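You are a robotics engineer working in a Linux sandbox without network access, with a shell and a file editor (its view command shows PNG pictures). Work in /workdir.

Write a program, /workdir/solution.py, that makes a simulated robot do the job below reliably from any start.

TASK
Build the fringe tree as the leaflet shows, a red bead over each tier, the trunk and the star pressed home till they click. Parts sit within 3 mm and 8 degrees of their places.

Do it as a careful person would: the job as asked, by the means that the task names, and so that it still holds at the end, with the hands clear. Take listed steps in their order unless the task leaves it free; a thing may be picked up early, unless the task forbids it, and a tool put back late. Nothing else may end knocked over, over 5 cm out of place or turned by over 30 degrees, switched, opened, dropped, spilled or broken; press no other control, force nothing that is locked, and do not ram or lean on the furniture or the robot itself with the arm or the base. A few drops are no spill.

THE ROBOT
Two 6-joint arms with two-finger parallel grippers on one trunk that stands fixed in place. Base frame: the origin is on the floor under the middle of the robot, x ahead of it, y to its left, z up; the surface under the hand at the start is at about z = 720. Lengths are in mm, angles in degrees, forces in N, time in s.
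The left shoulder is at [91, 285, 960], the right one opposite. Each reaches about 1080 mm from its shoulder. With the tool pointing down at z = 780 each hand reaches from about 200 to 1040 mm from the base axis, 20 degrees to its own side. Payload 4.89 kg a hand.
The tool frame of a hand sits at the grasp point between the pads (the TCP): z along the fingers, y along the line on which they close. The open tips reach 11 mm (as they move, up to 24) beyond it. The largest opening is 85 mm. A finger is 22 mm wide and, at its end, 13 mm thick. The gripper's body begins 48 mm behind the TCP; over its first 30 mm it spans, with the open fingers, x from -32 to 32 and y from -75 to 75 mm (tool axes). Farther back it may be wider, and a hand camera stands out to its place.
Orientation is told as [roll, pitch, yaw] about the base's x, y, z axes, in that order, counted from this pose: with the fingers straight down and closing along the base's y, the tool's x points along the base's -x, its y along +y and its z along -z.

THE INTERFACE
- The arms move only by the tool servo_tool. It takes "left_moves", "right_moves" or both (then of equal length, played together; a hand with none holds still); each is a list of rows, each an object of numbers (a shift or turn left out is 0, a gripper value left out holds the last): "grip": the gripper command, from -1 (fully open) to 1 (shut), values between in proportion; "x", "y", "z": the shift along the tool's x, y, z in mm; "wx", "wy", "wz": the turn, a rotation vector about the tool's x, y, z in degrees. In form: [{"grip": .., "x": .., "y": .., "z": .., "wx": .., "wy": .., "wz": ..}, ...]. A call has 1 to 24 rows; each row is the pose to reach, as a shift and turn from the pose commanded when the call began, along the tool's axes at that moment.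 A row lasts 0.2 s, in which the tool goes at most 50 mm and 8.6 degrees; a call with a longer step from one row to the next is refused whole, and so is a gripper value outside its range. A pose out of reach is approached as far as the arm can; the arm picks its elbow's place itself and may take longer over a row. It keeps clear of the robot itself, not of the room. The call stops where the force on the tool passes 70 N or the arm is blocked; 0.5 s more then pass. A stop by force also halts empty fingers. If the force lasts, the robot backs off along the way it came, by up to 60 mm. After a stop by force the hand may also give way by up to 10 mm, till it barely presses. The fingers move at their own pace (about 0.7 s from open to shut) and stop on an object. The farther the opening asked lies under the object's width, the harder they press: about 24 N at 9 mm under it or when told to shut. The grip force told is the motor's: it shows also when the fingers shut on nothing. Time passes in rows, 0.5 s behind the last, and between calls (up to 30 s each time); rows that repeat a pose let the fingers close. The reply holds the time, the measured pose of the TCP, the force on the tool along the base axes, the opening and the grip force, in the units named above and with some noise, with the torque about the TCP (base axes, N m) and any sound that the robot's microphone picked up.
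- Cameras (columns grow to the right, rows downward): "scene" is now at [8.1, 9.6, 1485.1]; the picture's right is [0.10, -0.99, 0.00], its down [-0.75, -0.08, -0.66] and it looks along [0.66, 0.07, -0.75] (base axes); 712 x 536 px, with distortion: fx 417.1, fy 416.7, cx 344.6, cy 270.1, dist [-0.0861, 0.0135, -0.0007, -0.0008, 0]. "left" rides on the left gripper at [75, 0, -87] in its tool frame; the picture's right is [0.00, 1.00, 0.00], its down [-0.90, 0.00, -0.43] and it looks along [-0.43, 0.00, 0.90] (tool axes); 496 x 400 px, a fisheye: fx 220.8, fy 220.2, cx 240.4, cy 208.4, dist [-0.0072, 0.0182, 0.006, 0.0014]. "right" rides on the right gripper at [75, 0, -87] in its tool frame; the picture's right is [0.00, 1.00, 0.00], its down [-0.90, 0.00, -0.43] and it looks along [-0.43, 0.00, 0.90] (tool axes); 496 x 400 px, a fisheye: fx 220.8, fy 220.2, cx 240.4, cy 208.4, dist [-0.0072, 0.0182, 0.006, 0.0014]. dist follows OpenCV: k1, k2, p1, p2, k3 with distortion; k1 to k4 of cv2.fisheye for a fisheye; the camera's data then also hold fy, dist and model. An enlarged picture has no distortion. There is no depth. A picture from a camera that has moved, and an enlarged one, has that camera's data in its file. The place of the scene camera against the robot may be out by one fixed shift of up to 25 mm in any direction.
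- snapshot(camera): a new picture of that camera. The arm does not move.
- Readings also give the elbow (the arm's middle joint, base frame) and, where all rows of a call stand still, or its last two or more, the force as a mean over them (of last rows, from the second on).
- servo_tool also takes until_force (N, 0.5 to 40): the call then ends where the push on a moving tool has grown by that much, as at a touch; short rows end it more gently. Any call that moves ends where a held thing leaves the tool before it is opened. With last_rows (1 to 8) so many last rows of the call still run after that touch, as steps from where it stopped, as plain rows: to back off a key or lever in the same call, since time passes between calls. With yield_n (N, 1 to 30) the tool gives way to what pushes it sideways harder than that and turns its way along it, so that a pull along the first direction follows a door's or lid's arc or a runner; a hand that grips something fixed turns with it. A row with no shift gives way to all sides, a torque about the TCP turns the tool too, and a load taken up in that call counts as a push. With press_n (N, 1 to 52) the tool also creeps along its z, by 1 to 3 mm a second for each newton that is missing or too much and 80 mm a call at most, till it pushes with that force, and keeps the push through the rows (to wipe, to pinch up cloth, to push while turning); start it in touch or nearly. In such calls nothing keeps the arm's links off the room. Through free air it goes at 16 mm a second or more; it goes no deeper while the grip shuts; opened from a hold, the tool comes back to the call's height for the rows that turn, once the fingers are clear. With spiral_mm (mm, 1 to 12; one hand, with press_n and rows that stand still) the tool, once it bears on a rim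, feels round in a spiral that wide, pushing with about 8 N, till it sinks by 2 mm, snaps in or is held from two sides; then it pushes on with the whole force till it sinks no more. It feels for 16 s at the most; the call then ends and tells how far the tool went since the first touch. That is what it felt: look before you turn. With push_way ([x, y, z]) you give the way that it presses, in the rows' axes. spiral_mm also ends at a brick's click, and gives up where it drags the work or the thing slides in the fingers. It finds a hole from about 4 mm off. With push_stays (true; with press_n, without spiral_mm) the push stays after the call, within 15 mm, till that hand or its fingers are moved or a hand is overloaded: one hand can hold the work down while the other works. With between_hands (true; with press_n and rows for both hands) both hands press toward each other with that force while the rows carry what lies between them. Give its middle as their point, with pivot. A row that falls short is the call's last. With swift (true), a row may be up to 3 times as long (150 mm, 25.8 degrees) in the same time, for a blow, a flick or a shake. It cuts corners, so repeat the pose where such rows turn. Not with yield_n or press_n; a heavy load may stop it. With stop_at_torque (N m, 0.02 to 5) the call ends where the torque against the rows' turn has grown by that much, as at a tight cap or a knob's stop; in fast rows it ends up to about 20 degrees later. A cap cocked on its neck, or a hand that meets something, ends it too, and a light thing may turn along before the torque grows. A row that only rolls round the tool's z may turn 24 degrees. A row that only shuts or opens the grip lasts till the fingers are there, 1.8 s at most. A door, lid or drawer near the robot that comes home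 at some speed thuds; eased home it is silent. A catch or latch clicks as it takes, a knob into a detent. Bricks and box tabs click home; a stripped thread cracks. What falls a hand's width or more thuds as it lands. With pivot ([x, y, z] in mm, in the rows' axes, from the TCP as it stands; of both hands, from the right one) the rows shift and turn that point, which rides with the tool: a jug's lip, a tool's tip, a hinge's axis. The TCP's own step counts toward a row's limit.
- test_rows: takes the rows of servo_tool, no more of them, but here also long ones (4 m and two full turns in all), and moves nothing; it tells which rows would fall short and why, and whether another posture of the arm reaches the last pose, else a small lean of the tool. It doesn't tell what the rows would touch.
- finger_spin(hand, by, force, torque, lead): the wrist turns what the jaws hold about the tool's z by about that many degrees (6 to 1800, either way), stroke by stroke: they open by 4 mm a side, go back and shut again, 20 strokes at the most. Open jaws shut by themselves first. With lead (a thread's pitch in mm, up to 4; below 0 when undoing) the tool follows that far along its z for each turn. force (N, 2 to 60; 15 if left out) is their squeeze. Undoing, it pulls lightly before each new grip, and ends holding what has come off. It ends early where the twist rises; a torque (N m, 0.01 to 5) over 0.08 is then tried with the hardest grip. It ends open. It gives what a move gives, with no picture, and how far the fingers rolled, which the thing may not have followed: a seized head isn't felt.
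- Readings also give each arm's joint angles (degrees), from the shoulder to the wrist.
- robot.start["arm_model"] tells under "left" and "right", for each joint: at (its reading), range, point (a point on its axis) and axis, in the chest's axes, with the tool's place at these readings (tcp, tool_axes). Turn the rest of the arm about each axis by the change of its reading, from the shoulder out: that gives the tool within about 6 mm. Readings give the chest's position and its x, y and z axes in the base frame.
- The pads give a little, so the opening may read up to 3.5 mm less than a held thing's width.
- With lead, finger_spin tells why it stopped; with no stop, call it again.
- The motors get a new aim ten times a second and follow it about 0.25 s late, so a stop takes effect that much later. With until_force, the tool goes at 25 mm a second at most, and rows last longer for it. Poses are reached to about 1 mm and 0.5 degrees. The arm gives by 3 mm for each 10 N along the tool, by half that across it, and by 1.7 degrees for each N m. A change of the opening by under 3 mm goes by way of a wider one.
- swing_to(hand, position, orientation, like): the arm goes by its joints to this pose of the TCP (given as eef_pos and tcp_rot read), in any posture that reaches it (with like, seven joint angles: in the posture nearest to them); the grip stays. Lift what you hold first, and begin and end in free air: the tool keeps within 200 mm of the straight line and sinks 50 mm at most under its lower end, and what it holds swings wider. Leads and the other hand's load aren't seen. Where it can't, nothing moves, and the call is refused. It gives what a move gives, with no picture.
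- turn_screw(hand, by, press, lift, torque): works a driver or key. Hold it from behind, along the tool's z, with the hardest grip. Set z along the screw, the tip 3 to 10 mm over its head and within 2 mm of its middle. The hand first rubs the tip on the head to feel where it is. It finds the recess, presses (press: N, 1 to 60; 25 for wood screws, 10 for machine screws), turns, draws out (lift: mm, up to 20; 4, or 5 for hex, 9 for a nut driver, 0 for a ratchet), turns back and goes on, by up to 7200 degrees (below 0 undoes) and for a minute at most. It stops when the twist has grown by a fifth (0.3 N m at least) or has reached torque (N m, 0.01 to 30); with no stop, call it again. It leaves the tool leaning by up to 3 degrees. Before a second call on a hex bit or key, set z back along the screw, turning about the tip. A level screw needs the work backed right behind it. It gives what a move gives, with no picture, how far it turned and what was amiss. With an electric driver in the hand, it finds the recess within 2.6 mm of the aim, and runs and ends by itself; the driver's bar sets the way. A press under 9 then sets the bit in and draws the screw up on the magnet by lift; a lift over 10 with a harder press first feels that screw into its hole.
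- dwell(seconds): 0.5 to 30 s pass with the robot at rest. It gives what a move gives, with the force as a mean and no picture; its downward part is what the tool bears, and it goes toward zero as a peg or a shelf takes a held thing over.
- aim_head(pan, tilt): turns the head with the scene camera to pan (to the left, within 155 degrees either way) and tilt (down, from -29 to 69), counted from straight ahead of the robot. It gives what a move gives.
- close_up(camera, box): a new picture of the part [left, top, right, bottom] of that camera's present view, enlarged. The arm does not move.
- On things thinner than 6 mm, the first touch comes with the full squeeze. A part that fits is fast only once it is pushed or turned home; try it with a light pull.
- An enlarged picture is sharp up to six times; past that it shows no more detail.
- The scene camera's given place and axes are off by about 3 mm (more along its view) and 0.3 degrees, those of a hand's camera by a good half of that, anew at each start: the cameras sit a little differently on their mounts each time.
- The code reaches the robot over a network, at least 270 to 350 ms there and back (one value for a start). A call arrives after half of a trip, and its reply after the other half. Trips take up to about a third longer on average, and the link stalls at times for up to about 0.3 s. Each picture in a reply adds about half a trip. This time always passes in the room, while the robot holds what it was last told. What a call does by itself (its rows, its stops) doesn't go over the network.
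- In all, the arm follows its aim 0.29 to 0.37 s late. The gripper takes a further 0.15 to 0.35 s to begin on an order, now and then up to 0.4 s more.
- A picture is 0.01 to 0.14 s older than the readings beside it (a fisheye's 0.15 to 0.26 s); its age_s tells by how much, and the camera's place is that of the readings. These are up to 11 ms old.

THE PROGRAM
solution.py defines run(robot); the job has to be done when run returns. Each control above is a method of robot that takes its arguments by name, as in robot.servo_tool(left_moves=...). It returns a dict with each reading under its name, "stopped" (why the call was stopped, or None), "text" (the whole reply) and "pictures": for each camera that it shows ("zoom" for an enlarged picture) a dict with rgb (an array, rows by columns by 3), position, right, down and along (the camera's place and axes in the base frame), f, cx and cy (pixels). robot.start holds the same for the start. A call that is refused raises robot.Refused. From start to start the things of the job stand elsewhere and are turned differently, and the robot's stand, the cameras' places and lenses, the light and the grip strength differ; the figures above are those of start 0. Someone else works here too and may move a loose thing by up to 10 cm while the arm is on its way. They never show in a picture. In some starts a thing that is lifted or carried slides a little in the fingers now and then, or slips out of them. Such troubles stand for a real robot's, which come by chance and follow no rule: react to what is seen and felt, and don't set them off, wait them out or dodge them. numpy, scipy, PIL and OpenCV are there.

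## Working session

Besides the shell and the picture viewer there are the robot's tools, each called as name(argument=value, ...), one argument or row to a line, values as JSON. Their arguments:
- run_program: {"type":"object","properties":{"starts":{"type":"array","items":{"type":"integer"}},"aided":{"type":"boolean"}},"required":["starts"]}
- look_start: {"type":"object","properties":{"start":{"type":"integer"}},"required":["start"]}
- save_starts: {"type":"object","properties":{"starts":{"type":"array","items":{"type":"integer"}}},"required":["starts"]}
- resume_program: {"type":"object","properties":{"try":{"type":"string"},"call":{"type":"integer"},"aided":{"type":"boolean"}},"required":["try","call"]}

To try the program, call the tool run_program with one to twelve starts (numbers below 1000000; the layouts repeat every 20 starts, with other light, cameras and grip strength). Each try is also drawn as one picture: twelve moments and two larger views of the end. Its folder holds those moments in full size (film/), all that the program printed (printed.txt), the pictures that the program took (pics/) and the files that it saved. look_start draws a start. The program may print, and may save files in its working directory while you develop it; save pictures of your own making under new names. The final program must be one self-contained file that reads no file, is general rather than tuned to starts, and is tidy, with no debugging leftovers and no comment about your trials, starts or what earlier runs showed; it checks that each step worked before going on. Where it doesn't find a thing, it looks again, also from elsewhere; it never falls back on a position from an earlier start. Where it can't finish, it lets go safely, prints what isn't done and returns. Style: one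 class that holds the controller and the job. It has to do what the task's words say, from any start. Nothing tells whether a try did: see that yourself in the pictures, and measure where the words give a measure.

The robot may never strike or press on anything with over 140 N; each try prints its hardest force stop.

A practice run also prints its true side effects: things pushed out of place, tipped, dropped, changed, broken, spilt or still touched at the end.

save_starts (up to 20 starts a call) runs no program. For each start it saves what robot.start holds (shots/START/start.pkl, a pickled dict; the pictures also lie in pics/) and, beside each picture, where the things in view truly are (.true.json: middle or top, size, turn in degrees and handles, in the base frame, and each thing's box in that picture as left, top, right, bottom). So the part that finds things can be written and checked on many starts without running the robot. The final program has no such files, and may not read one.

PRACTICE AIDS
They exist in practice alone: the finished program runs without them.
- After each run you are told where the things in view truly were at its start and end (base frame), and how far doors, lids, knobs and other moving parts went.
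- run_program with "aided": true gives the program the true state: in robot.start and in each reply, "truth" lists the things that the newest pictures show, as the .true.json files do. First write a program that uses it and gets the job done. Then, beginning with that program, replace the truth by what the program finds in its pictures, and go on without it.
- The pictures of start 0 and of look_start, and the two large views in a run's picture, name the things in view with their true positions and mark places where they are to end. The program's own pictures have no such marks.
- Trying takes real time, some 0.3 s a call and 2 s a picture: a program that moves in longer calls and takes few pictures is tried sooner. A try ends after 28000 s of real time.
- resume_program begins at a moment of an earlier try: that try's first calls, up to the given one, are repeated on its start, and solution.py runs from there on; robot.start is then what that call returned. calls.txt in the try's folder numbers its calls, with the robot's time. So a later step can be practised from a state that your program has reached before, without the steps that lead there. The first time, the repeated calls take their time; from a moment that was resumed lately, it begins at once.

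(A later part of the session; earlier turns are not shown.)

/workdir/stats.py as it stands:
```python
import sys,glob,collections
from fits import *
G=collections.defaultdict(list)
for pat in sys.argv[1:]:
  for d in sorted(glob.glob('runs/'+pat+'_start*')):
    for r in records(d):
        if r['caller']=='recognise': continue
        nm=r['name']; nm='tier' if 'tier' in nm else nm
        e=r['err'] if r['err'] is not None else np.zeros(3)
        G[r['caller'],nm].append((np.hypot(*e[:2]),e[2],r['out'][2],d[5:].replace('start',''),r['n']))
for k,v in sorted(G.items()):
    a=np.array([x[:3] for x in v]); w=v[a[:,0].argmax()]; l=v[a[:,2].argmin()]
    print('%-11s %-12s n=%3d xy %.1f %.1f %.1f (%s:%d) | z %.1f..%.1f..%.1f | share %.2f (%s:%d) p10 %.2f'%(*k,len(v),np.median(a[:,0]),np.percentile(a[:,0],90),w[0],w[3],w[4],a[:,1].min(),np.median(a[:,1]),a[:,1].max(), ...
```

run_program(
  starts=[32,20,22,27,28,29,30,31,33,34,35,12],
  aided=true,
)

```text
start 32: the program ran to its end; ended at 674 s after 326 calls; force stops 0; side effects: none; picture: runs/018_start32/film.png
truly, at the start (base frame, mm): tree stand middle [598.0, 110.0, 743.0], turned 6.0 degrees; largest fringe tier middle [581.0, -105.0, 744.0], turned -90.0 degrees; spacer bead middle [733.0, 150.0, 727.0], turned -40.0 degrees; large fringe tier middle [376.0, 375.0, 742.0], turned -33.0 degrees; spacer bead middle [457.0, 129.0, 727.0], turned -43.0 degrees; medium fringe tier middle [303.0, -125.0, 740.0], turned -116.0 degrees; spacer bead middle [449.0, -56.0, 727.0], turned -98.0 degrees; small fringe tier middle [631.0, 353.0, 738.0], turned -118.0 degrees; spacer bead middle [521.0, 336.0, 727.0], turned 67.0 degrees; smallest fringe tier middle [891.0, -134.0, 736.0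], turned -45.0 degrees; spacer bead middle [478.0, 180.0, 727.0], turned -99.0 degrees; tree trunk middle [631.0, -243.0, 832.0], turned -81.0 degrees; wooden star middle [552.0, -255.0, 779.0], turned -81.0 degrees; tree leaflet middle [867.0, 348.0, 853.0], turned -89.0 degrees; trunk holder middle [591.0, -249.0, 740.0], turned -81.0 degrees; blue cord arch middle [615.0, 621.0, 770.0], turned 0.0 degrees
truly, at the end (base frame, mm): tree stand middle [599.0, 109.0, 743.0], turned 6.0 degrees; largest fringe tier middle [599.0, 109.0, 794.0], turned -80.0 degrees; spacer bead middle [598.0, 110.0, 907.0], turned 119.0 degrees; large fringe tier middle [598.0, 109.0, 823.0], turned -32.0 degrees; spacer bead middle [599.0, 109.0, 853.0], turned -47.0 degrees; medium fringe tier middle [599.0, 109.0, 852.0], turned -126.0 degrees; spacer bead middle [599.0, 109.0, 880.0], turned -162.0 degrees; small fringe tier middle [598.0, 109.0, 881.0], turned -148.0 degrees; spacer bead middle [598.0, 109.0, 933.0], turned 67.0 degrees; smallest fringe tier middle [598.0, 109.0, 910.0], turned -46.0 degrees; spacer bead middle [598.0, 109.0, 826.0], turned -101.0 degrees; tree trunk middle [599.0, 109.0, 848.0], turned -81.0 degrees; wooden star middle [599.0, 109.0, 973.0], turned -80.0 degrees; orange cord arch middle [615.0, 709.0, 798.0], turned 0.0 degrees; green cord arch middle [615.0, 665.0, 784.0], turned 0.0 degrees; blue cord arch middle [615.0, 621.0, 770.0], turned 0.0 degrees
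the bead slipped out of the fingers

start 20: the program ran to its end; ended at 600 s after 306 calls; force stops 0; side effects: none; picture: runs/018_start20/film.png
truly, at the start (base frame, mm): tree stand middle [543.0, 151.0, 743.0], turned 165.0 degrees; largest fringe tier middle [713.0, 34.0, 744.0], turned 86.0 degrees; spacer bead middle [562.0, 281.0, 727.0], turned -162.0 degrees; large fringe tier middle [723.0, 221.0, 742.0], turned 47.0 degrees; spacer bead middle [437.0, 297.0, 727.0], turned 3.0 degrees; medium fringe tier middle [453.0, -21.0, 740.0], turned -76.0 degrees; spacer bead middle [753.0, 436.0, 727.0], turned -37.0 degrees; small fringe tier middle [635.0, 418.0, 738.0], turned 132.0 degrees; spacer bead middle [524.0, 406.0, 727.0], turned 92.0 degrees; smallest fringe tier middle [401.0, -136.0, 736.0], turned -179.0 degrees; spacer bead middle [513.0, 351.0, 727.0], turned 69.0 degrees; tree trunk middle [826.0, -186.0, 832.0], turned -64.0 degrees; wooden star middle [754.0, -221.0, 779.0], turned -64.0 degrees; tree leaflet middle [929.0, 360.0, 853.0], turned -90.0 degrees; blue cord arch middle [665.0, 621.0, 770.0], turned 0.0 degrees; green cord arch middle [665.0, 665.0, 784.0], turned 0.0 degrees
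truly, at the end (base frame, mm): tree stand middle [543.0, 151.0, 743.0], turned 165.0 degrees; largest fringe tier middle [543.0, 151.0, 794.0], turned 96.0 degrees; spacer bead middle [543.0, 151.0, 826.0], turned -158.0 degrees; large fringe tier middle [543.0, 151.0, 823.0], turned 27.0 degrees; spacer bead middle [544.0, 151.0, 853.0], turned 3.0 degrees; medium fringe tier middle [544.0, 151.0, 852.0], turned -76.0 degrees; spacer bead middle [544.0, 151.0, 933.0], turned -92.0 degrees; small fringe tier middle [543.0, 150.0, 881.0], turned 83.0 degrees; spacer bead middle [543.0, 151.0, 907.0], turned 88.0 degrees; smallest fringe tier middle [543.0, 151.0, 910.0], turned -179.0 degrees; spacer bead middle [544.0, 151.0, 880.0], turned 108.0 degrees; tree trunk middle [543.0, 151.0, 848.0], turned 16.0 degrees; wooden star middle [543.0, 151.0, 973.0], turned -70.0 degrees; orange cord arch middle [665.0, 709.0, 798.0], turned 0.0 degrees; green cord arch middle [665.0, 665.0, 784.0], turned 0.0 degrees; blue cord arch middle [665.0, 621.0, 770.0], turned 0.0 degrees

start 22: the program ran to its end; ended at 707 s after 350 calls; force stops 0; side effects: none; picture: runs/018_start22/film.png
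truly, at the start (base frame, mm): tree stand middle [533.0, 101.0, 743.0], turned 72.0 degrees; largest fringe tier middle [787.0, -120.0, 744.0], turned -97.0 degrees; spacer bead middle [769.0, -16.0, 727.0], turned -29.0 degrees; large fringe tier middle [719.0, 140.0, 742.0], turned 41.0 degrees; spacer bead middle [743.0, 397.0, 727.0], turned 159.0 degrees; medium fringe tier middle [613.0, -143.0, 740.0], turned 132.0 degrees; spacer bead middle [658.0, -40.0, 727.0], turned -145.0 degrees; small fringe tier middle [668.0, 298.0, 738.0], turned -174.0 degrees; spacer bead middle [471.0, 223.0, 727.0], turned 26.0 degrees; smallest fringe tier middle [425.0, -246.0, 736.0], turned -98.0 degrees; spacer bead middle [553.0, 371.0, 727.0], turned 46.0 degrees; tree trunk middle [666.0, -330.0, 832.0], turned -56.0 degrees; wooden star middle [600.0, -376.0, 779.0], turned -56.0 degrees; trunk holder middle [633.0, -353.0, 740.0], turned -56.0 degrees; blue cord arch middle [665.0, 521.0, 770.0], turned 0.0 degrees; green cord arch middle [665.0, 565.0, 784.0], turned 0.0 degrees
truly, at the end (base frame, mm): tree stand middle [534.0, 100.0, 743.0], turned 72.0 degrees; largest fringe tier middle [534.0, 100.0, 794.0], turned -97.0 degrees; large fringe tier middle [534.0, 100.0, 823.0], turned 41.0 degrees; spacer bead middle [533.0, 100.0, 933.0], turned -149.0 degrees; medium fringe tier middle [534.0, 100.0, 852.0], turned 133.0 degrees; spacer bead middle [534.0, 100.0, 853.0], turned -131.0 degrees; small fringe tier middle [534.0, 100.0, 881.0], turned 135.0 degrees; spacer bead middle [534.0, 100.0, 826.0], turned 30.0 degrees; smallest fringe tier middle [534.0, 100.0, 910.0], turned -103.0 degrees; spacer bead middle [534.0, 100.0, 880.0], turned 32.0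 degrees; tree trunk middle [534.0, 100.0, 848.0], turned -86.0 degrees; wooden star middle [534.0, 100.0, 973.0], turned -80.0 degrees; orange cord arch middle [665.0, 609.0, 798.0], turned 0.0 degrees; green cord arch middle [665.0, 565.0, 784.0], turned 0.0 degrees; blue cord arch middle [665.0, 521.0, 770.0], turned 0.0 degrees
the bead slipped out of the fingers
the bead slipped out of the fingers
the bead lies on its side

start 27: the program ran to its end; ended at 655 s after 333 calls; force stops 0; side effects: none; picture: runs/018_start27/film.png
truly, at the start (base frame, mm): tree stand middle [604.0, -30.0, 743.0], turned 173.0 degrees; largest fringe tier middle [850.0, -139.0, 744.0], turned 100.0 degrees; spacer bead middle [702.0, 313.0, 727.0], turned 93.0 degrees; large fringe tier middle [643.0, 185.0, 742.0], turned 160.0 degrees; spacer bead middle [753.0, 271.0, 727.0], turned 4.0 degrees; medium fringe tier middle [570.0, -190.0, 740.0], turned -31.0 degrees; spacer bead middle [465.0, -10.0, 727.0], turned 138.0 degrees; small fringe tier middle [698.0, 402.0, 738.0], turned 107.0 degrees; spacer bead middle [481.0, 114.0, 727.0], turned 10.0 degrees; smallest fringe tier middle [505.0, -323.0, 736.0], turned 32.0 degrees; spacer bead middle [522.0, 163.0, 727.0], turned 146.0 degrees; tree trunk middle [763.0, -342.0, 832.0], turned -102.0 degrees; wooden star middle [685.0, -325.0, 779.0], turned -102.0 degrees; trunk holder middle [724.0, -334.0, 740.0], turned -102.0 degrees; tree leaflet middle [932.0, 265.0, 853.0], turned -90.0 degrees
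truly, at the end (base frame, mm): tree stand middle [604.0, -29.0, 743.0], turned 173.0 degrees; largest fringe tier middle [603.0, -29.0, 794.0], turned 100.0 degrees; spacer bead middle [603.0, -29.0, 907.0], turned 63.0 degrees; large fringe tier middle [603.0, -29.0, 823.0], turned 160.0 degrees; spacer bead middle [603.0, -29.0, 933.0], turned -27.0 degrees; medium fringe tier middle [604.0, -29.0, 852.0], turned -30.0 degrees; spacer bead middle [604.0, -29.0, 826.0], turned 132.0 degrees; small fringe tier middle [604.0, -29.0, 881.0], turned 87.0 degrees; spacer bead middle [604.0, -29.0, 880.0], turned 29.0 degrees; smallest fringe tier middle [603.0, -29.0, 910.0], turned 32.0 degrees; spacer bead middle [603.0, -29.0, 853.0], turned 148.0 degrees; tree trunk middle [604.0, -29.0, 848.0], turned -92.0 degrees; wooden star middle [604.0, -29.0, 973.0], turned -90.0 degrees; orange cord arch middle [665.0, 609.0, 798.0], turned 0.0 degrees; green cord arch middle [665.0, 565.0, 784.0], turned 0.0 degrees; blue cord arch middle [665.0, 521.0, 770.0], turned 0.0 degrees

start 28: the program ran to its end; ended at 674 s after 335 calls; force stops 0; side effects: none; picture: runs/018_start28/film.png
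truly, at the start (base frame, mm): tree stand middle [597.0, 72.0, 743.0], turned -83.0 degrees; largest fringe tier middle [863.0, -69.0, 744.0], turned -99.0 degrees; spacer bead middle [596.0, -169.0, 727.0], turned 12.0 degrees; large fringe tier middle [610.0, 234.0, 742.0], turned -12.0 degrees; spacer bead middle [709.0, 199.0, 727.0], turned 17.0 degrees; medium fringe tier middle [583.0, -84.0, 740.0], turned 2.0 degrees; spacer bead middle [476.0, 71.0, 727.0], turned -129.0 degrees; small fringe tier middle [712.0, 398.0, 738.0], turned -71.0 degrees; spacer bead middle [495.0, 19.0, 727.0], turned 133.0 degrees; smallest fringe tier middle [799.0, -373.0, 736.0], turned 33.0 degrees; spacer bead middle [444.0, 254.0, 727.0], turned 90.0 degrees; tree trunk middle [680.0, -262.0, 832.0], turned -108.0 degrees; wooden star middle [604.0, -238.0, 779.0], turned -108.0 degrees; trunk holder middle [642.0, -250.0, 740.0], turned -108.0 degrees; tree leaflet middle [916.0, 256.0, 853.0], turned -86.0 degrees; blue cord arch middle [665.0, 571.0, 770.0], turned 0.0 degrees
truly, at the end (base frame, mm): tree stand middle [597.0, 73.0, 743.0], turned -83.0 degrees; largest fringe tier middle [598.0, 74.0, 794.0], turned -94.0 degrees; spacer bead middle [598.0, 74.0, 933.0], turned 19.0 degrees; large fringe tier middle [598.0, 73.0, 823.0], turned -12.0 degrees; spacer bead middle [597.0, 74.0, 853.0], turned 18.0 degrees; medium fringe tier middle [598.0, 73.0, 852.0], turned 3.0 degrees; spacer bead middle [597.0, 73.0, 826.0], turned -118.0 degrees; small fringe tier middle [598.0, 73.0, 881.0], turned -71.0 degrees; spacer bead middle [598.0, 73.0, 880.0], turned 136.0 degrees; smallest fringe tier middle [597.0, 74.0, 910.0], turned 34.0 degrees; spacer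 bead middle [598.0, 73.0, 907.0], turned 131.0 degrees; tree trunk middle [597.0, 73.0, 848.0], turned -89.0 degrees; wooden star middle [597.0, 73.0, 973.0], turned -80.0 degrees; orange cord arch middle [665.0, 659.0, 798.0], turned 0.0 degrees; green cord arch middle [665.0, 615.0, 784.0], turned 0.0 degrees; blue cord arch middle [665.0, 571.0, 770.0], turned 0.0 degrees

start 29: the program ran to its end; ended at 635 s after 305 calls; force stops 0; side effects: none; picture: runs/018_start29/film.png
truly, at the start (base frame, mm): tree stand middle [525.0, 100.0, 743.0], turned -90.0 degrees; largest fringe tier middle [713.0, 13.0, 744.0], turned -81.0 degrees; spacer bead middle [339.0, 302.0, 727.0], turned -52.0 degrees; large fringe tier middle [621.0, 256.0, 742.0], turned 111.0 degrees; spacer bead middle [306.0, 201.0, 727.0], turned -38.0 degrees; medium fringe tier middle [454.0, -51.0, 740.0], turned 146.0 degrees; spacer bead middle [370.0, 106.0, 727.0], turned -124.0 degrees; small fringe tier middle [380.0, 437.0, 738.0], turned -140.0 degrees; spacer bead middle [434.0, 302.0, 727.0], turned -165.0 degrees; smallest fringe tier middle [283.0, -131.0, 736.0], turned 123.0 degrees; spacer bead middle [467.0, 216.0, 727.0], turned -163.0 degrees; tree trunk middle [589.0, -222.0, 832.0], turned -116.0 degrees; wooden star middle [517.0, -187.0, 779.0], turned -116.0 degrees; trunk holder middle [553.0, -205.0, 740.0], turned -116.0 degrees; tree leaflet middle [829.0, 360.0, 853.0], turned -90.0 degrees; blue cord arch middle [565.0, 621.0, 770.0], turned 0.0 degrees
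truly, at the end (base frame, mm): tree stand middle [526.0, 100.0, 743.0], turned -90.0 degrees; largest fringe tier middle [526.0, 100.0, 794.0], turned -80.0 degrees; spacer bead middle [526.0, 100.0, 933.0], turned -41.0 degrees; large fringe tier middle [526.0, 100.0, 823.0], turned 62.0 degrees; spacer bead middle [526.0, 100.0, 907.0], turned -22.0 degrees; medium fringe tier middle [526.0, 100.0, 852.0], turned 147.0 degrees; spacer bead middle [526.0, 100.0, 853.0], turned -134.0 degrees; small fringe tier middle [526.0, 100.0, 881.0], turned -140.0 degrees; spacer bead middle [526.0, 100.0, 880.0], turned -114.0 degrees; smallest fringe tier middle [526.0, 100.0, 910.0], turned 123.0 degrees; spacer bead middle [526.0, 100.0, 826.0], turned -160.0 degrees; tree trunk middle [526.0, 100.0, 848.0], turned -96.0 degrees; wooden star middle [526.0, 100.0, 973.0], turned -80.0 degrees; orange cord arch middle [565.0, 709.0, 798.0], turned 0.0 degrees; green cord arch middle [565.0, 665.0, 784.0], turned 0.0 degrees; blue cord arch middle [565.0, 621.0, 770.0], turned 0.0 degrees

start 30: the program ran to its end; ended at 706 s after 339 calls; force stops 0; side effects: none; picture: runs/018_start30/film.png
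truly, at the start (base frame, mm): tree stand middle [356.0, 246.0, 743.0], turned -108.0 degrees; largest fringe tier middle [791.0, -4.0, 744.0], turned 155.0 degrees; spacer bead middle [505.0, 91.0, 727.0], turned -90.0 degrees; large fringe tier middle [679.0, 172.0, 742.0], turned 8.0 degrees; spacer bead middle [547.0, 117.0, 727.0], turned 10.0 degrees; medium fringe tier middle [509.0, -53.0, 740.0], turned 47.0 degrees; spacer bead middle [637.0, -8.0, 727.0], turned -165.0 degrees; small fringe tier middle [580.0, 446.0, 738.0], turned 78.0 degrees; spacer bead middle [555.0, 296.0, 727.0], turned 46.0 degrees; smallest fringe tier middle [697.0, -148.0, 736.0], turned 180.0 degrees; spacer bead middle [528.0, 249.0, 727.0], turned 92.0 degrees; tree trunk middle [615.0, -295.0, 832.0], turned -121.0 degrees; wooden star middle [546.0, -254.0, 779.0], turned -121.0 degrees; blue cord arch middle [615.0, 571.0, 770.0], turned 0.0 degrees; green cord arch middle [615.0, 615.0, 784.0], turned 0.0 degrees; tree leaflet middle [865.0, 324.0, 853.0], turned -89.0 degrees
truly, at the end (base frame, mm): tree stand middle [356.0, 245.0, 743.0], turned -108.0 degrees; largest fringe tier middle [355.0, 245.0, 794.0], turned 155.0 degrees; spacer bead middle [356.0, 245.0, 880.0], turned -81.0 degrees; large fringe tier middle [356.0, 245.0, 823.0], turned 29.0 degrees; spacer bead middle [356.0, 244.0, 907.0], turned 30.0 degrees; medium fringe tier middle [356.0, 245.0, 852.0], turned 49.0 degrees; spacer bead middle [356.0, 245.0, 933.0], turned -156.0 degrees; small fringe tier middle [355.0, 245.0, 881.0], turned 79.0 degrees; spacer bead middle [356.0, 245.0, 853.0], turned 0.0 degrees; smallest fringe tier middle [355.0, 245.0, 910.0], turned 180.0 degrees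; spacer bead middle [356.0, 245.0, 826.0], turned 97.0 degrees; tree trunk middle [356.0, 245.0, 848.0], turned -70.0 degrees; wooden star middle [356.0, 245.0, 973.0], turned -49.0 degrees; orange cord arch middle [615.0, 659.0, 798.0], turned 0.0 degrees; green cord arch middle [615.0, 615.0, 784.0], turned 0.0 degrees; blue cord arch middle [615.0, 571.0, 770.0], turned 0.0 degrees

start 31: the program ran to its end; ended at 639 s after 315 calls; force stops 0; side effects: none; picture: runs/018_start31/film.png
truly, at the start (base frame, mm): tree stand middle [564.0, 130.0, 743.0], turned 176.0 degrees; largest fringe tier middle [808.0, -100.0, 744.0], turned -56.0 degrees; spacer bead middle [748.0, 55.0, 727.0], turned 148.0 degrees; large fringe tier middle [735.0, 218.0, 742.0], turned 117.0 degrees; spacer bead middle [770.0, 375.0, 727.0], turned -106.0 degrees; medium fringe tier middle [509.0, -162.0, 740.0], turned -146.0 degrees; spacer bead middle [553.0, 273.0, 727.0], turned 170.0 degrees; small fringe tier middle [645.0, 388.0, 738.0], turned -9.0 degrees; spacer bead middle [370.0, 210.0, 727.0], turned -19.0 degrees; smallest fringe tier middle [582.0, -316.0, 736.0], turned -66.0 degrees; spacer bead middle [631.0, 3.0, 727.0], turned 22.0 degrees; tree trunk middle [810.0, -265.0, 832.0], turned -66.0 degrees; wooden star middle [737.0, -298.0, 779.0], turned -66.0 degrees; tree leaflet middle [929.0, 310.0, 853.0], turned -90.0 degrees; trunk holder middle [773.0, -281.0, 740.0], turned -66.0 degrees; blue cord arch middle [665.0, 571.0, 770.0], turned 0.0 degrees
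truly, at the end (base frame, mm): tree stand middle [564.0, 130.0, 743.0], turned 176.0 degrees; largest fringe tier middle [564.0, 130.0, 794.0], turned -56.0 degrees; spacer bead middle [563.0, 129.0, 880.0], turned 160.0 degrees; large fringe tier middle [563.0, 130.0, 823.0], turned 87.0 degrees; spacer bead middle [564.0, 130.0, 933.0], turned -145.0 degrees; medium fringe tier middle [564.0, 129.0, 852.0], turned -146.0 degrees; spacer bead middle [563.0, 130.0, 853.0], turned 180.0 degrees; small fringe tier middle [564.0, 129.0, 881.0], turned -69.0 degrees; spacer bead middle [563.0, 130.0, 907.0], turned -20.0 degrees; smallest fringe tier middle [564.0, 130.0, 910.0], turned -68.0 degrees; spacer bead middle [564.0, 129.0, 826.0], turned 10.0 degrees; tree trunk middle [564.0, 130.0, 848.0], turned 3.0 degrees; wooden star middle [564.0, 130.0, 973.0], turned -81.0 degrees; orange cord arch middle [665.0, 659.0, 798.0], turned 0.0 degrees; green cord arch middle [665.0, 615.0, 784.0], turned 0.0 degrees; blue cord arch middle [665.0, 571.0, 770.0], turned 0.0 degrees

start 33: the program ran to its end; ended at 613 s after 300 calls; force stops 0; side effects: none; picture: runs/018_start33/film.png
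truly, at the start (base frame, mm): tree stand middle [667.0, 61.0, 743.0], turned -109.0 degrees; largest fringe tier middle [856.0, -10.0, 744.0], turned 4.0 degrees; spacer bead middle [431.0, 175.0, 727.0], turned -5.0 degrees; large fringe tier middle [710.0, 247.0, 742.0], turned 123.0 degrees; spacer bead middle [511.0, 27.0, 727.0], turned -26.0 degrees; medium fringe tier middle [557.0, -113.0, 740.0], turned 12.0 degrees; spacer bead middle [554.0, 211.0, 727.0], turned 75.0 degrees; small fringe tier middle [682.0, 437.0, 738.0], turned 168.0 degrees; spacer bead middle [473.0, 326.0, 727.0], turned -68.0 degrees; smallest fringe tier middle [678.0, -123.0, 736.0], turned 60.0 degrees; spacer bead middle [762.0, 458.0, 727.0], turned -153.0 degrees; tree trunk middle [758.0, -243.0, 832.0], turned -91.0 degrees; wooden star middle [678.0, -241.0, 779.0], turned -91.0 degrees; trunk holder middle [718.0, -242.0, 740.0], turned -91.0 degrees; tree leaflet middle [929.0, 360.0, 853.0], turned -90.0 degrees; blue cord arch middle [665.0, 621.0, 770.0], turned 0.0 degrees
truly, at the end (base frame, mm): tree stand middle [666.0, 61.0, 743.0], turned -109.0 degrees; largest fringe tier middle [667.0, 61.0, 794.0], turned 3.0 degrees; spacer bead middle [666.0, 61.0, 907.0], turned -6.0 degrees; large fringe tier middle [666.0, 61.0, 823.0], turned 123.0 degrees; spacer bead middle [666.0, 61.0, 826.0], turned -32.0 degrees; medium fringe tier middle [666.0, 61.0, 852.0], turned -48.0 degrees; spacer bead middle [666.0, 61.0, 853.0], turned 75.0 degrees; small fringe tier middle [666.0, 60.0, 881.0], turned 138.0 degrees; spacer bead middle [666.0, 61.0, 880.0], turned -56.0 degrees; smallest fringe tier middle [667.0, 60.0, 910.0], turned 61.0 degrees; spacer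 bead middle [666.0, 61.0, 933.0], turned 164.0 degrees; tree trunk middle [666.0, 61.0, 848.0], turned -82.0 degrees; wooden star middle [666.0, 61.0, 973.0], turned -80.0 degrees; orange cord arch middle [665.0, 709.0, 798.0], turned 0.0 degrees; green cord arch middle [665.0, 665.0, 784.0], turned 0.0 degrees; blue cord arch middle [665.0, 621.0, 770.0], turned 0.0 degrees

start 34: the program ran to its end; ended at 659 s after 327 calls; force stops 0; side effects: none; picture: runs/018_start34/film.png
truly, at the start (base frame, mm): tree stand middle [458.0, 91.0, 743.0], turned 126.0 degrees; largest fringe tier middle [676.0, -177.0, 744.0], turned 124.0 degrees; spacer bead middle [410.0, -127.0, 727.0], turned 158.0 degrees; large fringe tier middle [690.0, 170.0, 742.0], turned 127.0 degrees; spacer bead middle [509.0, -34.0, 727.0], turned 169.0 degrees; medium fringe tier middle [628.0, 6.0, 740.0], turned 152.0 degrees; spacer bead middle [527.0, 312.0, 727.0], turned 107.0 degrees; small fringe tier middle [609.0, 343.0, 738.0], turned -169.0 degrees; spacer bead middle [457.0, 239.0, 727.0], turned -160.0 degrees; smallest fringe tier middle [447.0, -388.0, 736.0], turned 165.0 degrees; spacer bead middle [458.0, 310.0, 727.0], turned -7.0 degrees; tree trunk middle [739.0, -356.0, 832.0], turned -104.0 degrees; wooden star middle [661.0, -337.0, 779.0], turned -104.0 degrees; trunk holder middle [700.0, -347.0, 740.0], turned -104.0 degrees; tree leaflet middle [881.0, 263.0, 853.0], turned -91.0 degrees
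truly, at the end (base frame, mm): tree stand middle [458.0, 91.0, 743.0], turned 126.0 degrees; largest fringe tier middle [458.0, 90.0, 794.0], turned 134.0 degrees; spacer bead middle [458.0, 91.0, 880.0], turned 106.0 degrees; large fringe tier middle [458.0, 91.0, 823.0], turned 68.0 degrees; spacer bead middle [458.0, 91.0, 826.0], turned 169.0 degrees; medium fringe tier middle [458.0, 90.0, 852.0], turned 162.0 degrees; spacer bead middle [458.0, 90.0, 933.0], turned 83.0 degrees; small fringe tier middle [457.0, 91.0, 881.0], turned -179.0 degrees; spacer bead middle [457.0, 91.0, 853.0], turned -156.0 degrees; smallest fringe tier middle [458.0, 90.0, 910.0], turned 164.0 degrees; spacer bead middle [457.0, 91.0, 907.0], turned -24.0 degrees; tree trunk middle [458.0, 91.0, 848.0], turned -83.0 degrees; wooden star middle [458.0, 91.0, 973.0], turned -79.0 degrees; orange cord arch middle [615.0, 609.0, 798.0], turned 0.0 degrees; green cord arch middle [615.0, 565.0, 784.0], turned 0.0 degrees; blue cord arch middle [615.0, 521.0, 770.0], turned 0.0 degrees

start 35: the program ran to its end; ended at 653 s after 304 calls; force stops 0; side effects: none; picture: runs/018_start35/film.png
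truly, at the start (base frame, mm): tree stand middle [656.0, 86.0, 743.0], turned 66.0 degrees; largest fringe tier middle [857.0, -8.0, 744.0], turned 117.0 degrees; spacer bead middle [506.0, 111.0, 727.0], turned 149.0 degrees; large fringe tier middle [681.0, 269.0, 742.0], turned 132.0 degrees; spacer bead middle [459.0, 106.0, 727.0], turned -118.0 degrees; medium fringe tier middle [454.0, -28.0, 740.0], turned -131.0 degrees; spacer bead middle [670.0, 412.0, 727.0], turned -9.0 degrees; small fringe tier middle [570.0, 420.0, 738.0], turned -14.0 degrees; spacer bead middle [479.0, 152.0, 727.0], turned 87.0 degrees; smallest fringe tier middle [752.0, -170.0, 736.0], turned -79.0 degrees; spacer bead middle [441.0, 252.0, 727.0], turned 149.0 degrees; tree trunk middle [586.0, -230.0, 832.0], turned -122.0 degrees; wooden star middle [518.0, -188.0, 779.0], turned -122.0 degrees; trunk holder middle [552.0, -209.0, 740.0], turned -122.0 degrees; tree leaflet middle [879.0, 360.0, 853.0], turned -90.0 degrees; blue cord arch middle [615.0, 621.0, 770.0], turned 0.0 degrees
truly, at the end (base frame, mm): tree stand middle [655.0, 86.0, 743.0], turned 66.0 degrees; largest fringe tier middle [655.0, 85.0, 794.0], turned 136.0 degrees; spacer bead middle [656.0, 86.0, 853.0], turned 158.0 degrees; large fringe tier middle [655.0, 86.0, 823.0], turned 132.0 degrees; spacer bead middle [656.0, 85.0, 880.0], turned -119.0 degrees; medium fringe tier middle [655.0, 86.0, 852.0], turned -172.0 degrees; spacer bead middle [655.0, 85.0, 933.0], turned 94.0 degrees; small fringe tier middle [655.0, 85.0, 881.0], turned -64.0 degrees; spacer bead middle [656.0, 86.0, 826.0], turned 90.0 degrees; smallest fringe tier middle [655.0, 85.0, 910.0], turned -80.0 degrees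; spacer bead middle [655.0, 86.0, 907.0], turned -151.0 degrees; tree trunk middle [655.0, 86.0, 848.0], turned -101.0 degrees; wooden star middle [655.0, 86.0, 973.0], turned -80.0 degrees; orange cord arch middle [615.0, 709.0, 798.0], turned 0.0 degrees; green cord arch middle [615.0, 665.0, 784.0], turned 0.0 degrees; blue cord arch middle [615.0, 621.0, 770.0], turned 0.0 degrees

start 12: the program ran to its end; ended at 682 s after 339 calls; force stops 0; side effects: none; picture: runs/018_start12/film.png
truly, at the start (base frame, mm): tree stand middle [598.0, 110.0, 743.0], turned 6.0 degrees; largest fringe tier middle [581.0, -105.0, 744.0], turned -90.0 degrees; spacer bead middle [732.0, 150.0, 727.0], turned -40.0 degrees; large fringe tier middle [376.0, 375.0, 742.0], turned -33.0 degrees; spacer bead middle [457.0, 129.0, 727.0], turned -43.0 degrees; medium fringe tier middle [303.0, -125.0, 740.0], turned -116.0 degrees; spacer bead middle [449.0, -56.0, 727.0], turned -98.0 degrees; small fringe tier middle [631.0, 353.0, 738.0], turned -118.0 degrees; spacer bead middle [520.0, 337.0, 727.0], turned 67.0 degrees; smallest fringe tier middle [891.0, -133.0, 736.0], turned -45.0 degrees; spacer bead middle [478.0, 180.0, 727.0], turned -99.0 degrees; tree trunk middle [631.0, -243.0, 832.0], turned -81.0 degrees; wooden star middle [552.0, -255.0, 779.0], turned -81.0 degrees; tree leaflet middle [867.0, 348.0, 853.0], turned -89.0 degrees; trunk holder middle [592.0, -249.0, 740.0], turned -81.0 degrees; blue cord arch middle [615.0, 621.0, 770.0], turned 0.0 degrees
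truly, at the end (base frame, mm): tree stand middle [598.0, 110.0, 743.0], turned 6.0 degrees; largest fringe tier middle [599.0, 110.0, 794.0], turned -81.0 degrees; spacer bead middle [599.0, 110.0, 880.0], turned 152.0 degrees; large fringe tier middle [599.0, 110.0, 823.0], turned -29.0 degrees; spacer bead middle [599.0, 111.0, 853.0], turned -47.0 degrees; medium fringe tier middle [599.0, 111.0, 852.0], turned -116.0 degrees; spacer bead middle [598.0, 110.0, 907.0], turned -172.0 degrees; small fringe tier middle [598.0, 110.0, 881.0], turned -148.0 degrees; spacer bead middle [598.0, 111.0, 933.0], turned 77.0 degrees; smallest fringe tier middle [599.0, 110.0, 910.0], turned -46.0 degrees; spacer bead middle [598.0, 110.0, 826.0], turned -102.0 degrees; tree trunk middle [598.0, 110.0, 848.0], turned -82.0 degrees; wooden star middle [598.0, 110.0, 973.0], turned -80.0 degrees; orange cord arch middle [615.0, 709.0, 798.0], turned 0.0 degrees; green cord arch middle [615.0, 665.0, 784.0], turned 0.0 degrees; blue cord arch middle [615.0, 621.0, 770.0], turned 0.0 degrees
```

```bash
cd /workdir; grep -H '!!' runs/018_start*/log.txt | cut -c1-200; echo; grep -n -A32 'make_room' runs/018_start32/log.txt | cut -d- -f2- | sed -E 's/(left|right) joints allow.*//' | cut -c1-190; python stats.py 018
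```

```text
runs/018_start22/log.txt: 192  374.6   !! mount bead RuntimeError('the bead slipped out of the fingers')
runs/018_start22/log.txt: 291  579.8   !! mount bead RuntimeError('the bead slipped out of the fingers')
runs/018_start22/log.txt: 300  597.8   !! mount bead RuntimeError('the bead lies on its side')
runs/018_start32/log.txt:  60  108.2   !! mount trunk RuntimeError('the bead slipped out of the fingers')

63:  53   75.1   make_room
  53   75.1    plan_pick
  53   75.1    ->  largest tier [582.0, -106.5, 756.6] right az 80 gap 34
  53   75.1    plan_pick
  53   75.1    ->  bead [476.9, 180.5, 720.6] left az -80 gap 34
  53   75.1    plan_pick
  53   75.1    ->  bead [455.8, 129.1, 720.6] right az 60 gap 30
  53   75.1    plan_pick
  53   75.1    shift
  53   75.1     plan_pick
  53   75.1     plan_pick
  53   75.1     -> {'steep': True} bead [734.1, 151.2, 720.6] left az -130 gap 14
  53   75.1     pick left
  54   94.8        servo l 20  [723.6, 138.5, 856.2] F [-0.7, 0.2, -0.1] w 38.5 0.0 
  55   94.8      FIT 66 locate bead [731.4, 150.0, 720.6] moved [2.6, -1.2, -0.0] turn [0.0, -0.0, 0.0] share 0.96 ERR [-1.6, -0.0, 1.1] tilt 0/0
  56   97.4        servo l 5  [726.3, 143.7, 772.2] F [0.0, 0.3, -0.3] w 38.5 0.0 
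  57   97.4      FIT 67 locate bead [731.9, 150.0, 720.7] moved [-0.3, 0.3, 0.0] turn [-0.0, -0.0, -0.0] share 0.88 ERR [-1.1, 0.0, 1.2] tilt 0/0
  58  100.5        servo l 7 {'until_force': 5} [726.9, 143.6, 749.5] F [0.2, -0.1, -0.2] w 38.5 0.1 
  59  102.1        servo l 1  [726.9, 143.6, 749.5] F [0.0, 0.2, -0.5] w 20.5 22.0 
  59  102.1     held [0.9, 0.0, 29.9] tilt 0.0
  59  102.1     free_spot
  59  102.1     -> [400.0, 50.0, 720.6] [0.0, 0.0, 1.0]
  59  102.1     put_back
  60  108.2        servo l 17  [722.3, 140.5, 1012.5] F [0.8, 1.0, -0.1] w 0.0 16.8 heard: thud|stopped in row 14 (left hand): the held thing left the tool; the commanded pose is now the mea
  60  108.2   !! mount trunk RuntimeError('the bead slipped out of the fingers')
  60  108.2  mount trunk
  61  110.0     servo l 1  [722.4, 140.1, 1012.9] F [0.6, -0.5, -0.1] w 24.6 0.1 
  62  114.5     servo l 16  [601.4, 570.2, 1199.1] F [0.1, 0.1, -0.3] w 24.6 0.0 
  63  114.5   FIT 68 find_tree trunk [598.3, 110.8, 742.6] moved [-0.0, 0.1, -0.0] turn [-0.0, -0.0, -0.0] share 1.00 ERR [-32.7, 353.8, 16.6] tilt 0/0
  63  114.5   sits trunk
  63  114.5   -> False load None
  63  114.5   survey
  65  114.5    REC bead scene [666.0, 299.0] -> bead 0.0s 0.91 #69 bead ERR [1.0, 2.0, 1.1] tilt 0/0
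-
97:  65  114.5   make_room
  65  114.5    plan_pick
  65  114.5    ->  largest tier [582.0, -106.5, 756.6] right az 80 gap 34
  65  114.5    plan_pick
  65  114.5    ->  bead [476.9, 180.5, 720.6] left az -80 gap 34
  65  114.5    plan_pick
  65  114.5    ->  bead [455.8, 129.1, 720.6] right az 60 gap 30
  65  114.5    plan_pick
  65  114.5    ->  bead [682.0, 306.0, 720.6] left az -20 gap 34
  65  114.5   plan_pick
  65  114.5   ->  trunk [632.8, -245.5, 726.6] right az 100 gap 29
  65  114.5   pick right
  66  121.3      servo r 12  [647.0, -325.6, 906.7] F [0.5, -0.4, 0.3] w 25.6 0.0 
  67  121.3    FIT 70 locate trunk [630.8, -242.6, 726.6] moved [3.1, 1.5, -0.0] turn [0.1, 0.0, 0.0] share 0.92 ERR [0.1, 0.4, 0.6] tilt 0/0
  68  124.0      servo r 5  [637.8, -288.4, 833.5] F [0.1, -0.3, -1.0] w 25.6 0.2 
  69  124.0    FIT 71 locate trunk [631.2, -242.7, 726.6] moved [-0.1, -0.4, -0.0] turn [0.0, 0.0, -0.0] share 0.91 ERR [0.5, 0.3, 0.6] tilt 0/0
  70  127.9      servo r 11 {'until_force': 5} [634.2, -254.0, 815.6] F [0.5, -0.3, -0.2] w 25.6 0.1 
  71  129.4      servo r 2  [634.5, -254.2, 816.9] F [0.2, -1.1, 0.0] w 25.6 0.0 
  72  130.8      servo r 2  [633.4, -254.3, 816.8] F [-0.6, 0.6, 0.3] w 25.6 0.1 
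  73  132.6      servo r 1  [633.5, -254.3, 816.9] F [0.3, 0.4, 0.5] w 7.8 21.6 
  74  135.0      servo r 7  [633.5, -253.4, 847.0] F [-0.4, 0.0, -0.1] w 7.8 21.9 
  74  135.0   held [-61.8, -0.0, 66.8] tilt 0.2
  75  139.8     servo r 17  [608.8, 38.6, 880.0] F [-0.1, -0.2, -1.2] w 7.8 21.9 
  76  139.8   FIT 72 plant_trunk stand [597.9, 110.3, 766.6] moved [-0.5, -0.4, -0.0] turn [-0.0, 0.0, -0.0] share 0.80 ERR [-0.1, 0.3, 0.6] tilt 0/0
  77  142.4     servo r 5  [600.6, 99.6, 877.3] F [0.0, 0.3, -0.2] w 7.8 22.2 
  78  142.4   FIT 73 side_view stand [598.3, 110.9, 766.6] moved [0.4, 0.6, -0.0] turn [-0.0, -0.0, -0.0] share 0.94 ERR [0.3, 0.9, 0.6] tilt 0/0
  78  142.4   inspect
  78  142.4    FIT 74 inspect trunk [598.3, 110.8, 788.2] moved [-0.2, -0.0, 1.2] turn [0.2, 0.0, 0.0] share 0.94 ERR [-0.7, 1.0, 1.2] tilt 0/0
  78  142.4   held [-61.0, 0.0, 65.9] tilt 0.1
  78  142.4   push_home 24.0
  79  145.1      servo r 5  [601.2, 99.4, 859.7] F [-0.2, -0.2, -0.1] w 7.8 21.9 
  80  146.4      servo r 2  [601.2, 99.2, 858.6] F [0.7, 0.4, 0.1] w 7.8 21.4 
  81  147.9      servo r 2  [600.1, 99.5, 859.7] F [-0.3, -0.3, 0.1] w 7.8 21.7 
find_tip    trunk        n=132 xy 0.8 1.5 2.9 (018_30:90) | z 0.2..0.9..1.1 | share 0.56 (018_31:120) p10 0.70
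find_tree   trunk        n=151 xy 1.7 3.2 599.9 (018_30:44) | z 0.2..0.9..17.1 | share 0.62 (018_12:99) p10 0.71
inspect     bead         n= 59 xy 0.8 1.3 1.7 (018_20:154) | z -0.5..1.0..2.8 | share 0.66 (018_28:135) p10 0.78
inspect     fallen bead  n=  1 xy 1.9 1.9 1.9 (018_22:169) | z 0.1..0.1..0.1 | share 0.93 (018_22:169) p10 0.93
inspect     star         n= 12 xy 0.5 1.1 1.1 (018_20:161) | z 1.1..1.7..3.2 | share 0.85 (018_28:142) p10 0.87
inspect     tier         n= 60 xy 0.9 1.4 1.9 (018_33:129) | z -0.2..1.0..2.2 | share 0.43 (018_30:130) p10 0.52
inspect     trunk        n= 12 xy 0.7 1.2 1.9 (018_12:72) | z 0.7..1.8..3.6 | share 0.91 (018_20:99) p10 0.95
locate      bead         n=127 xy 0.8 1.4 1.8 (018_29:82) | z -1.4..1.3..1.6 | share 0.42 (018_22:157) p10 0.75
locate      fallen bead  n=  2 xy 2.0 2.1 2.1 (018_22:168) | z 1.0..1.1..1.1 | share 0.67 (018_22:168) p10 0.67
locate      star         n= 24 xy 0.8 1.1 1.4 (018_12:133) | z 0.6..1.3..1.6 | share 0.68 (018_20:157) p10 0.79
locate      tier         n=120 xy 1.0 1.5 2.1 (018_29:93) | z 0.2..0.9..1.6 | share 0.86 (018_32:76) p10 0.93
locate      trunk        n= 24 xy 0.7 1.2 1.5 (018_30:76) | z 0.2..0.9..1.1 | share 0.76 (018_30:77) p10 0.78
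plant_trunk stand        n= 12 xy 0.7 1.1 1.5 (018_33:83) | z 0.2..0.9..1.1 | share 0.77 (018_30:78) p10 0.78
side_view   stand        n= 12 xy 0.7 1.1 1.2 (018_33:84) | z 0.2..0.9..1.1 | share 0.93 (018_34:78) p10 0.94
side_view   trunk        n= 15 xy 1.7 2.5 3.2 (018_20:160) | z 0.2..1.0..1.1 | share 0.36 (018_22:149) p10 0.40
sight_stand stand        n=120 xy 2.1 14.1 21.1 (018_30:43) | z -23.5..-1.9..3.4 | share 0.95 (018_20:58) p10 0.98
sits        trunk        n=  3 xy 0.7 0.7 0.7 (018_22:150) | z 1.0..1.0..1.0 | share 0.00 (018_22:113) p10 0.00
```

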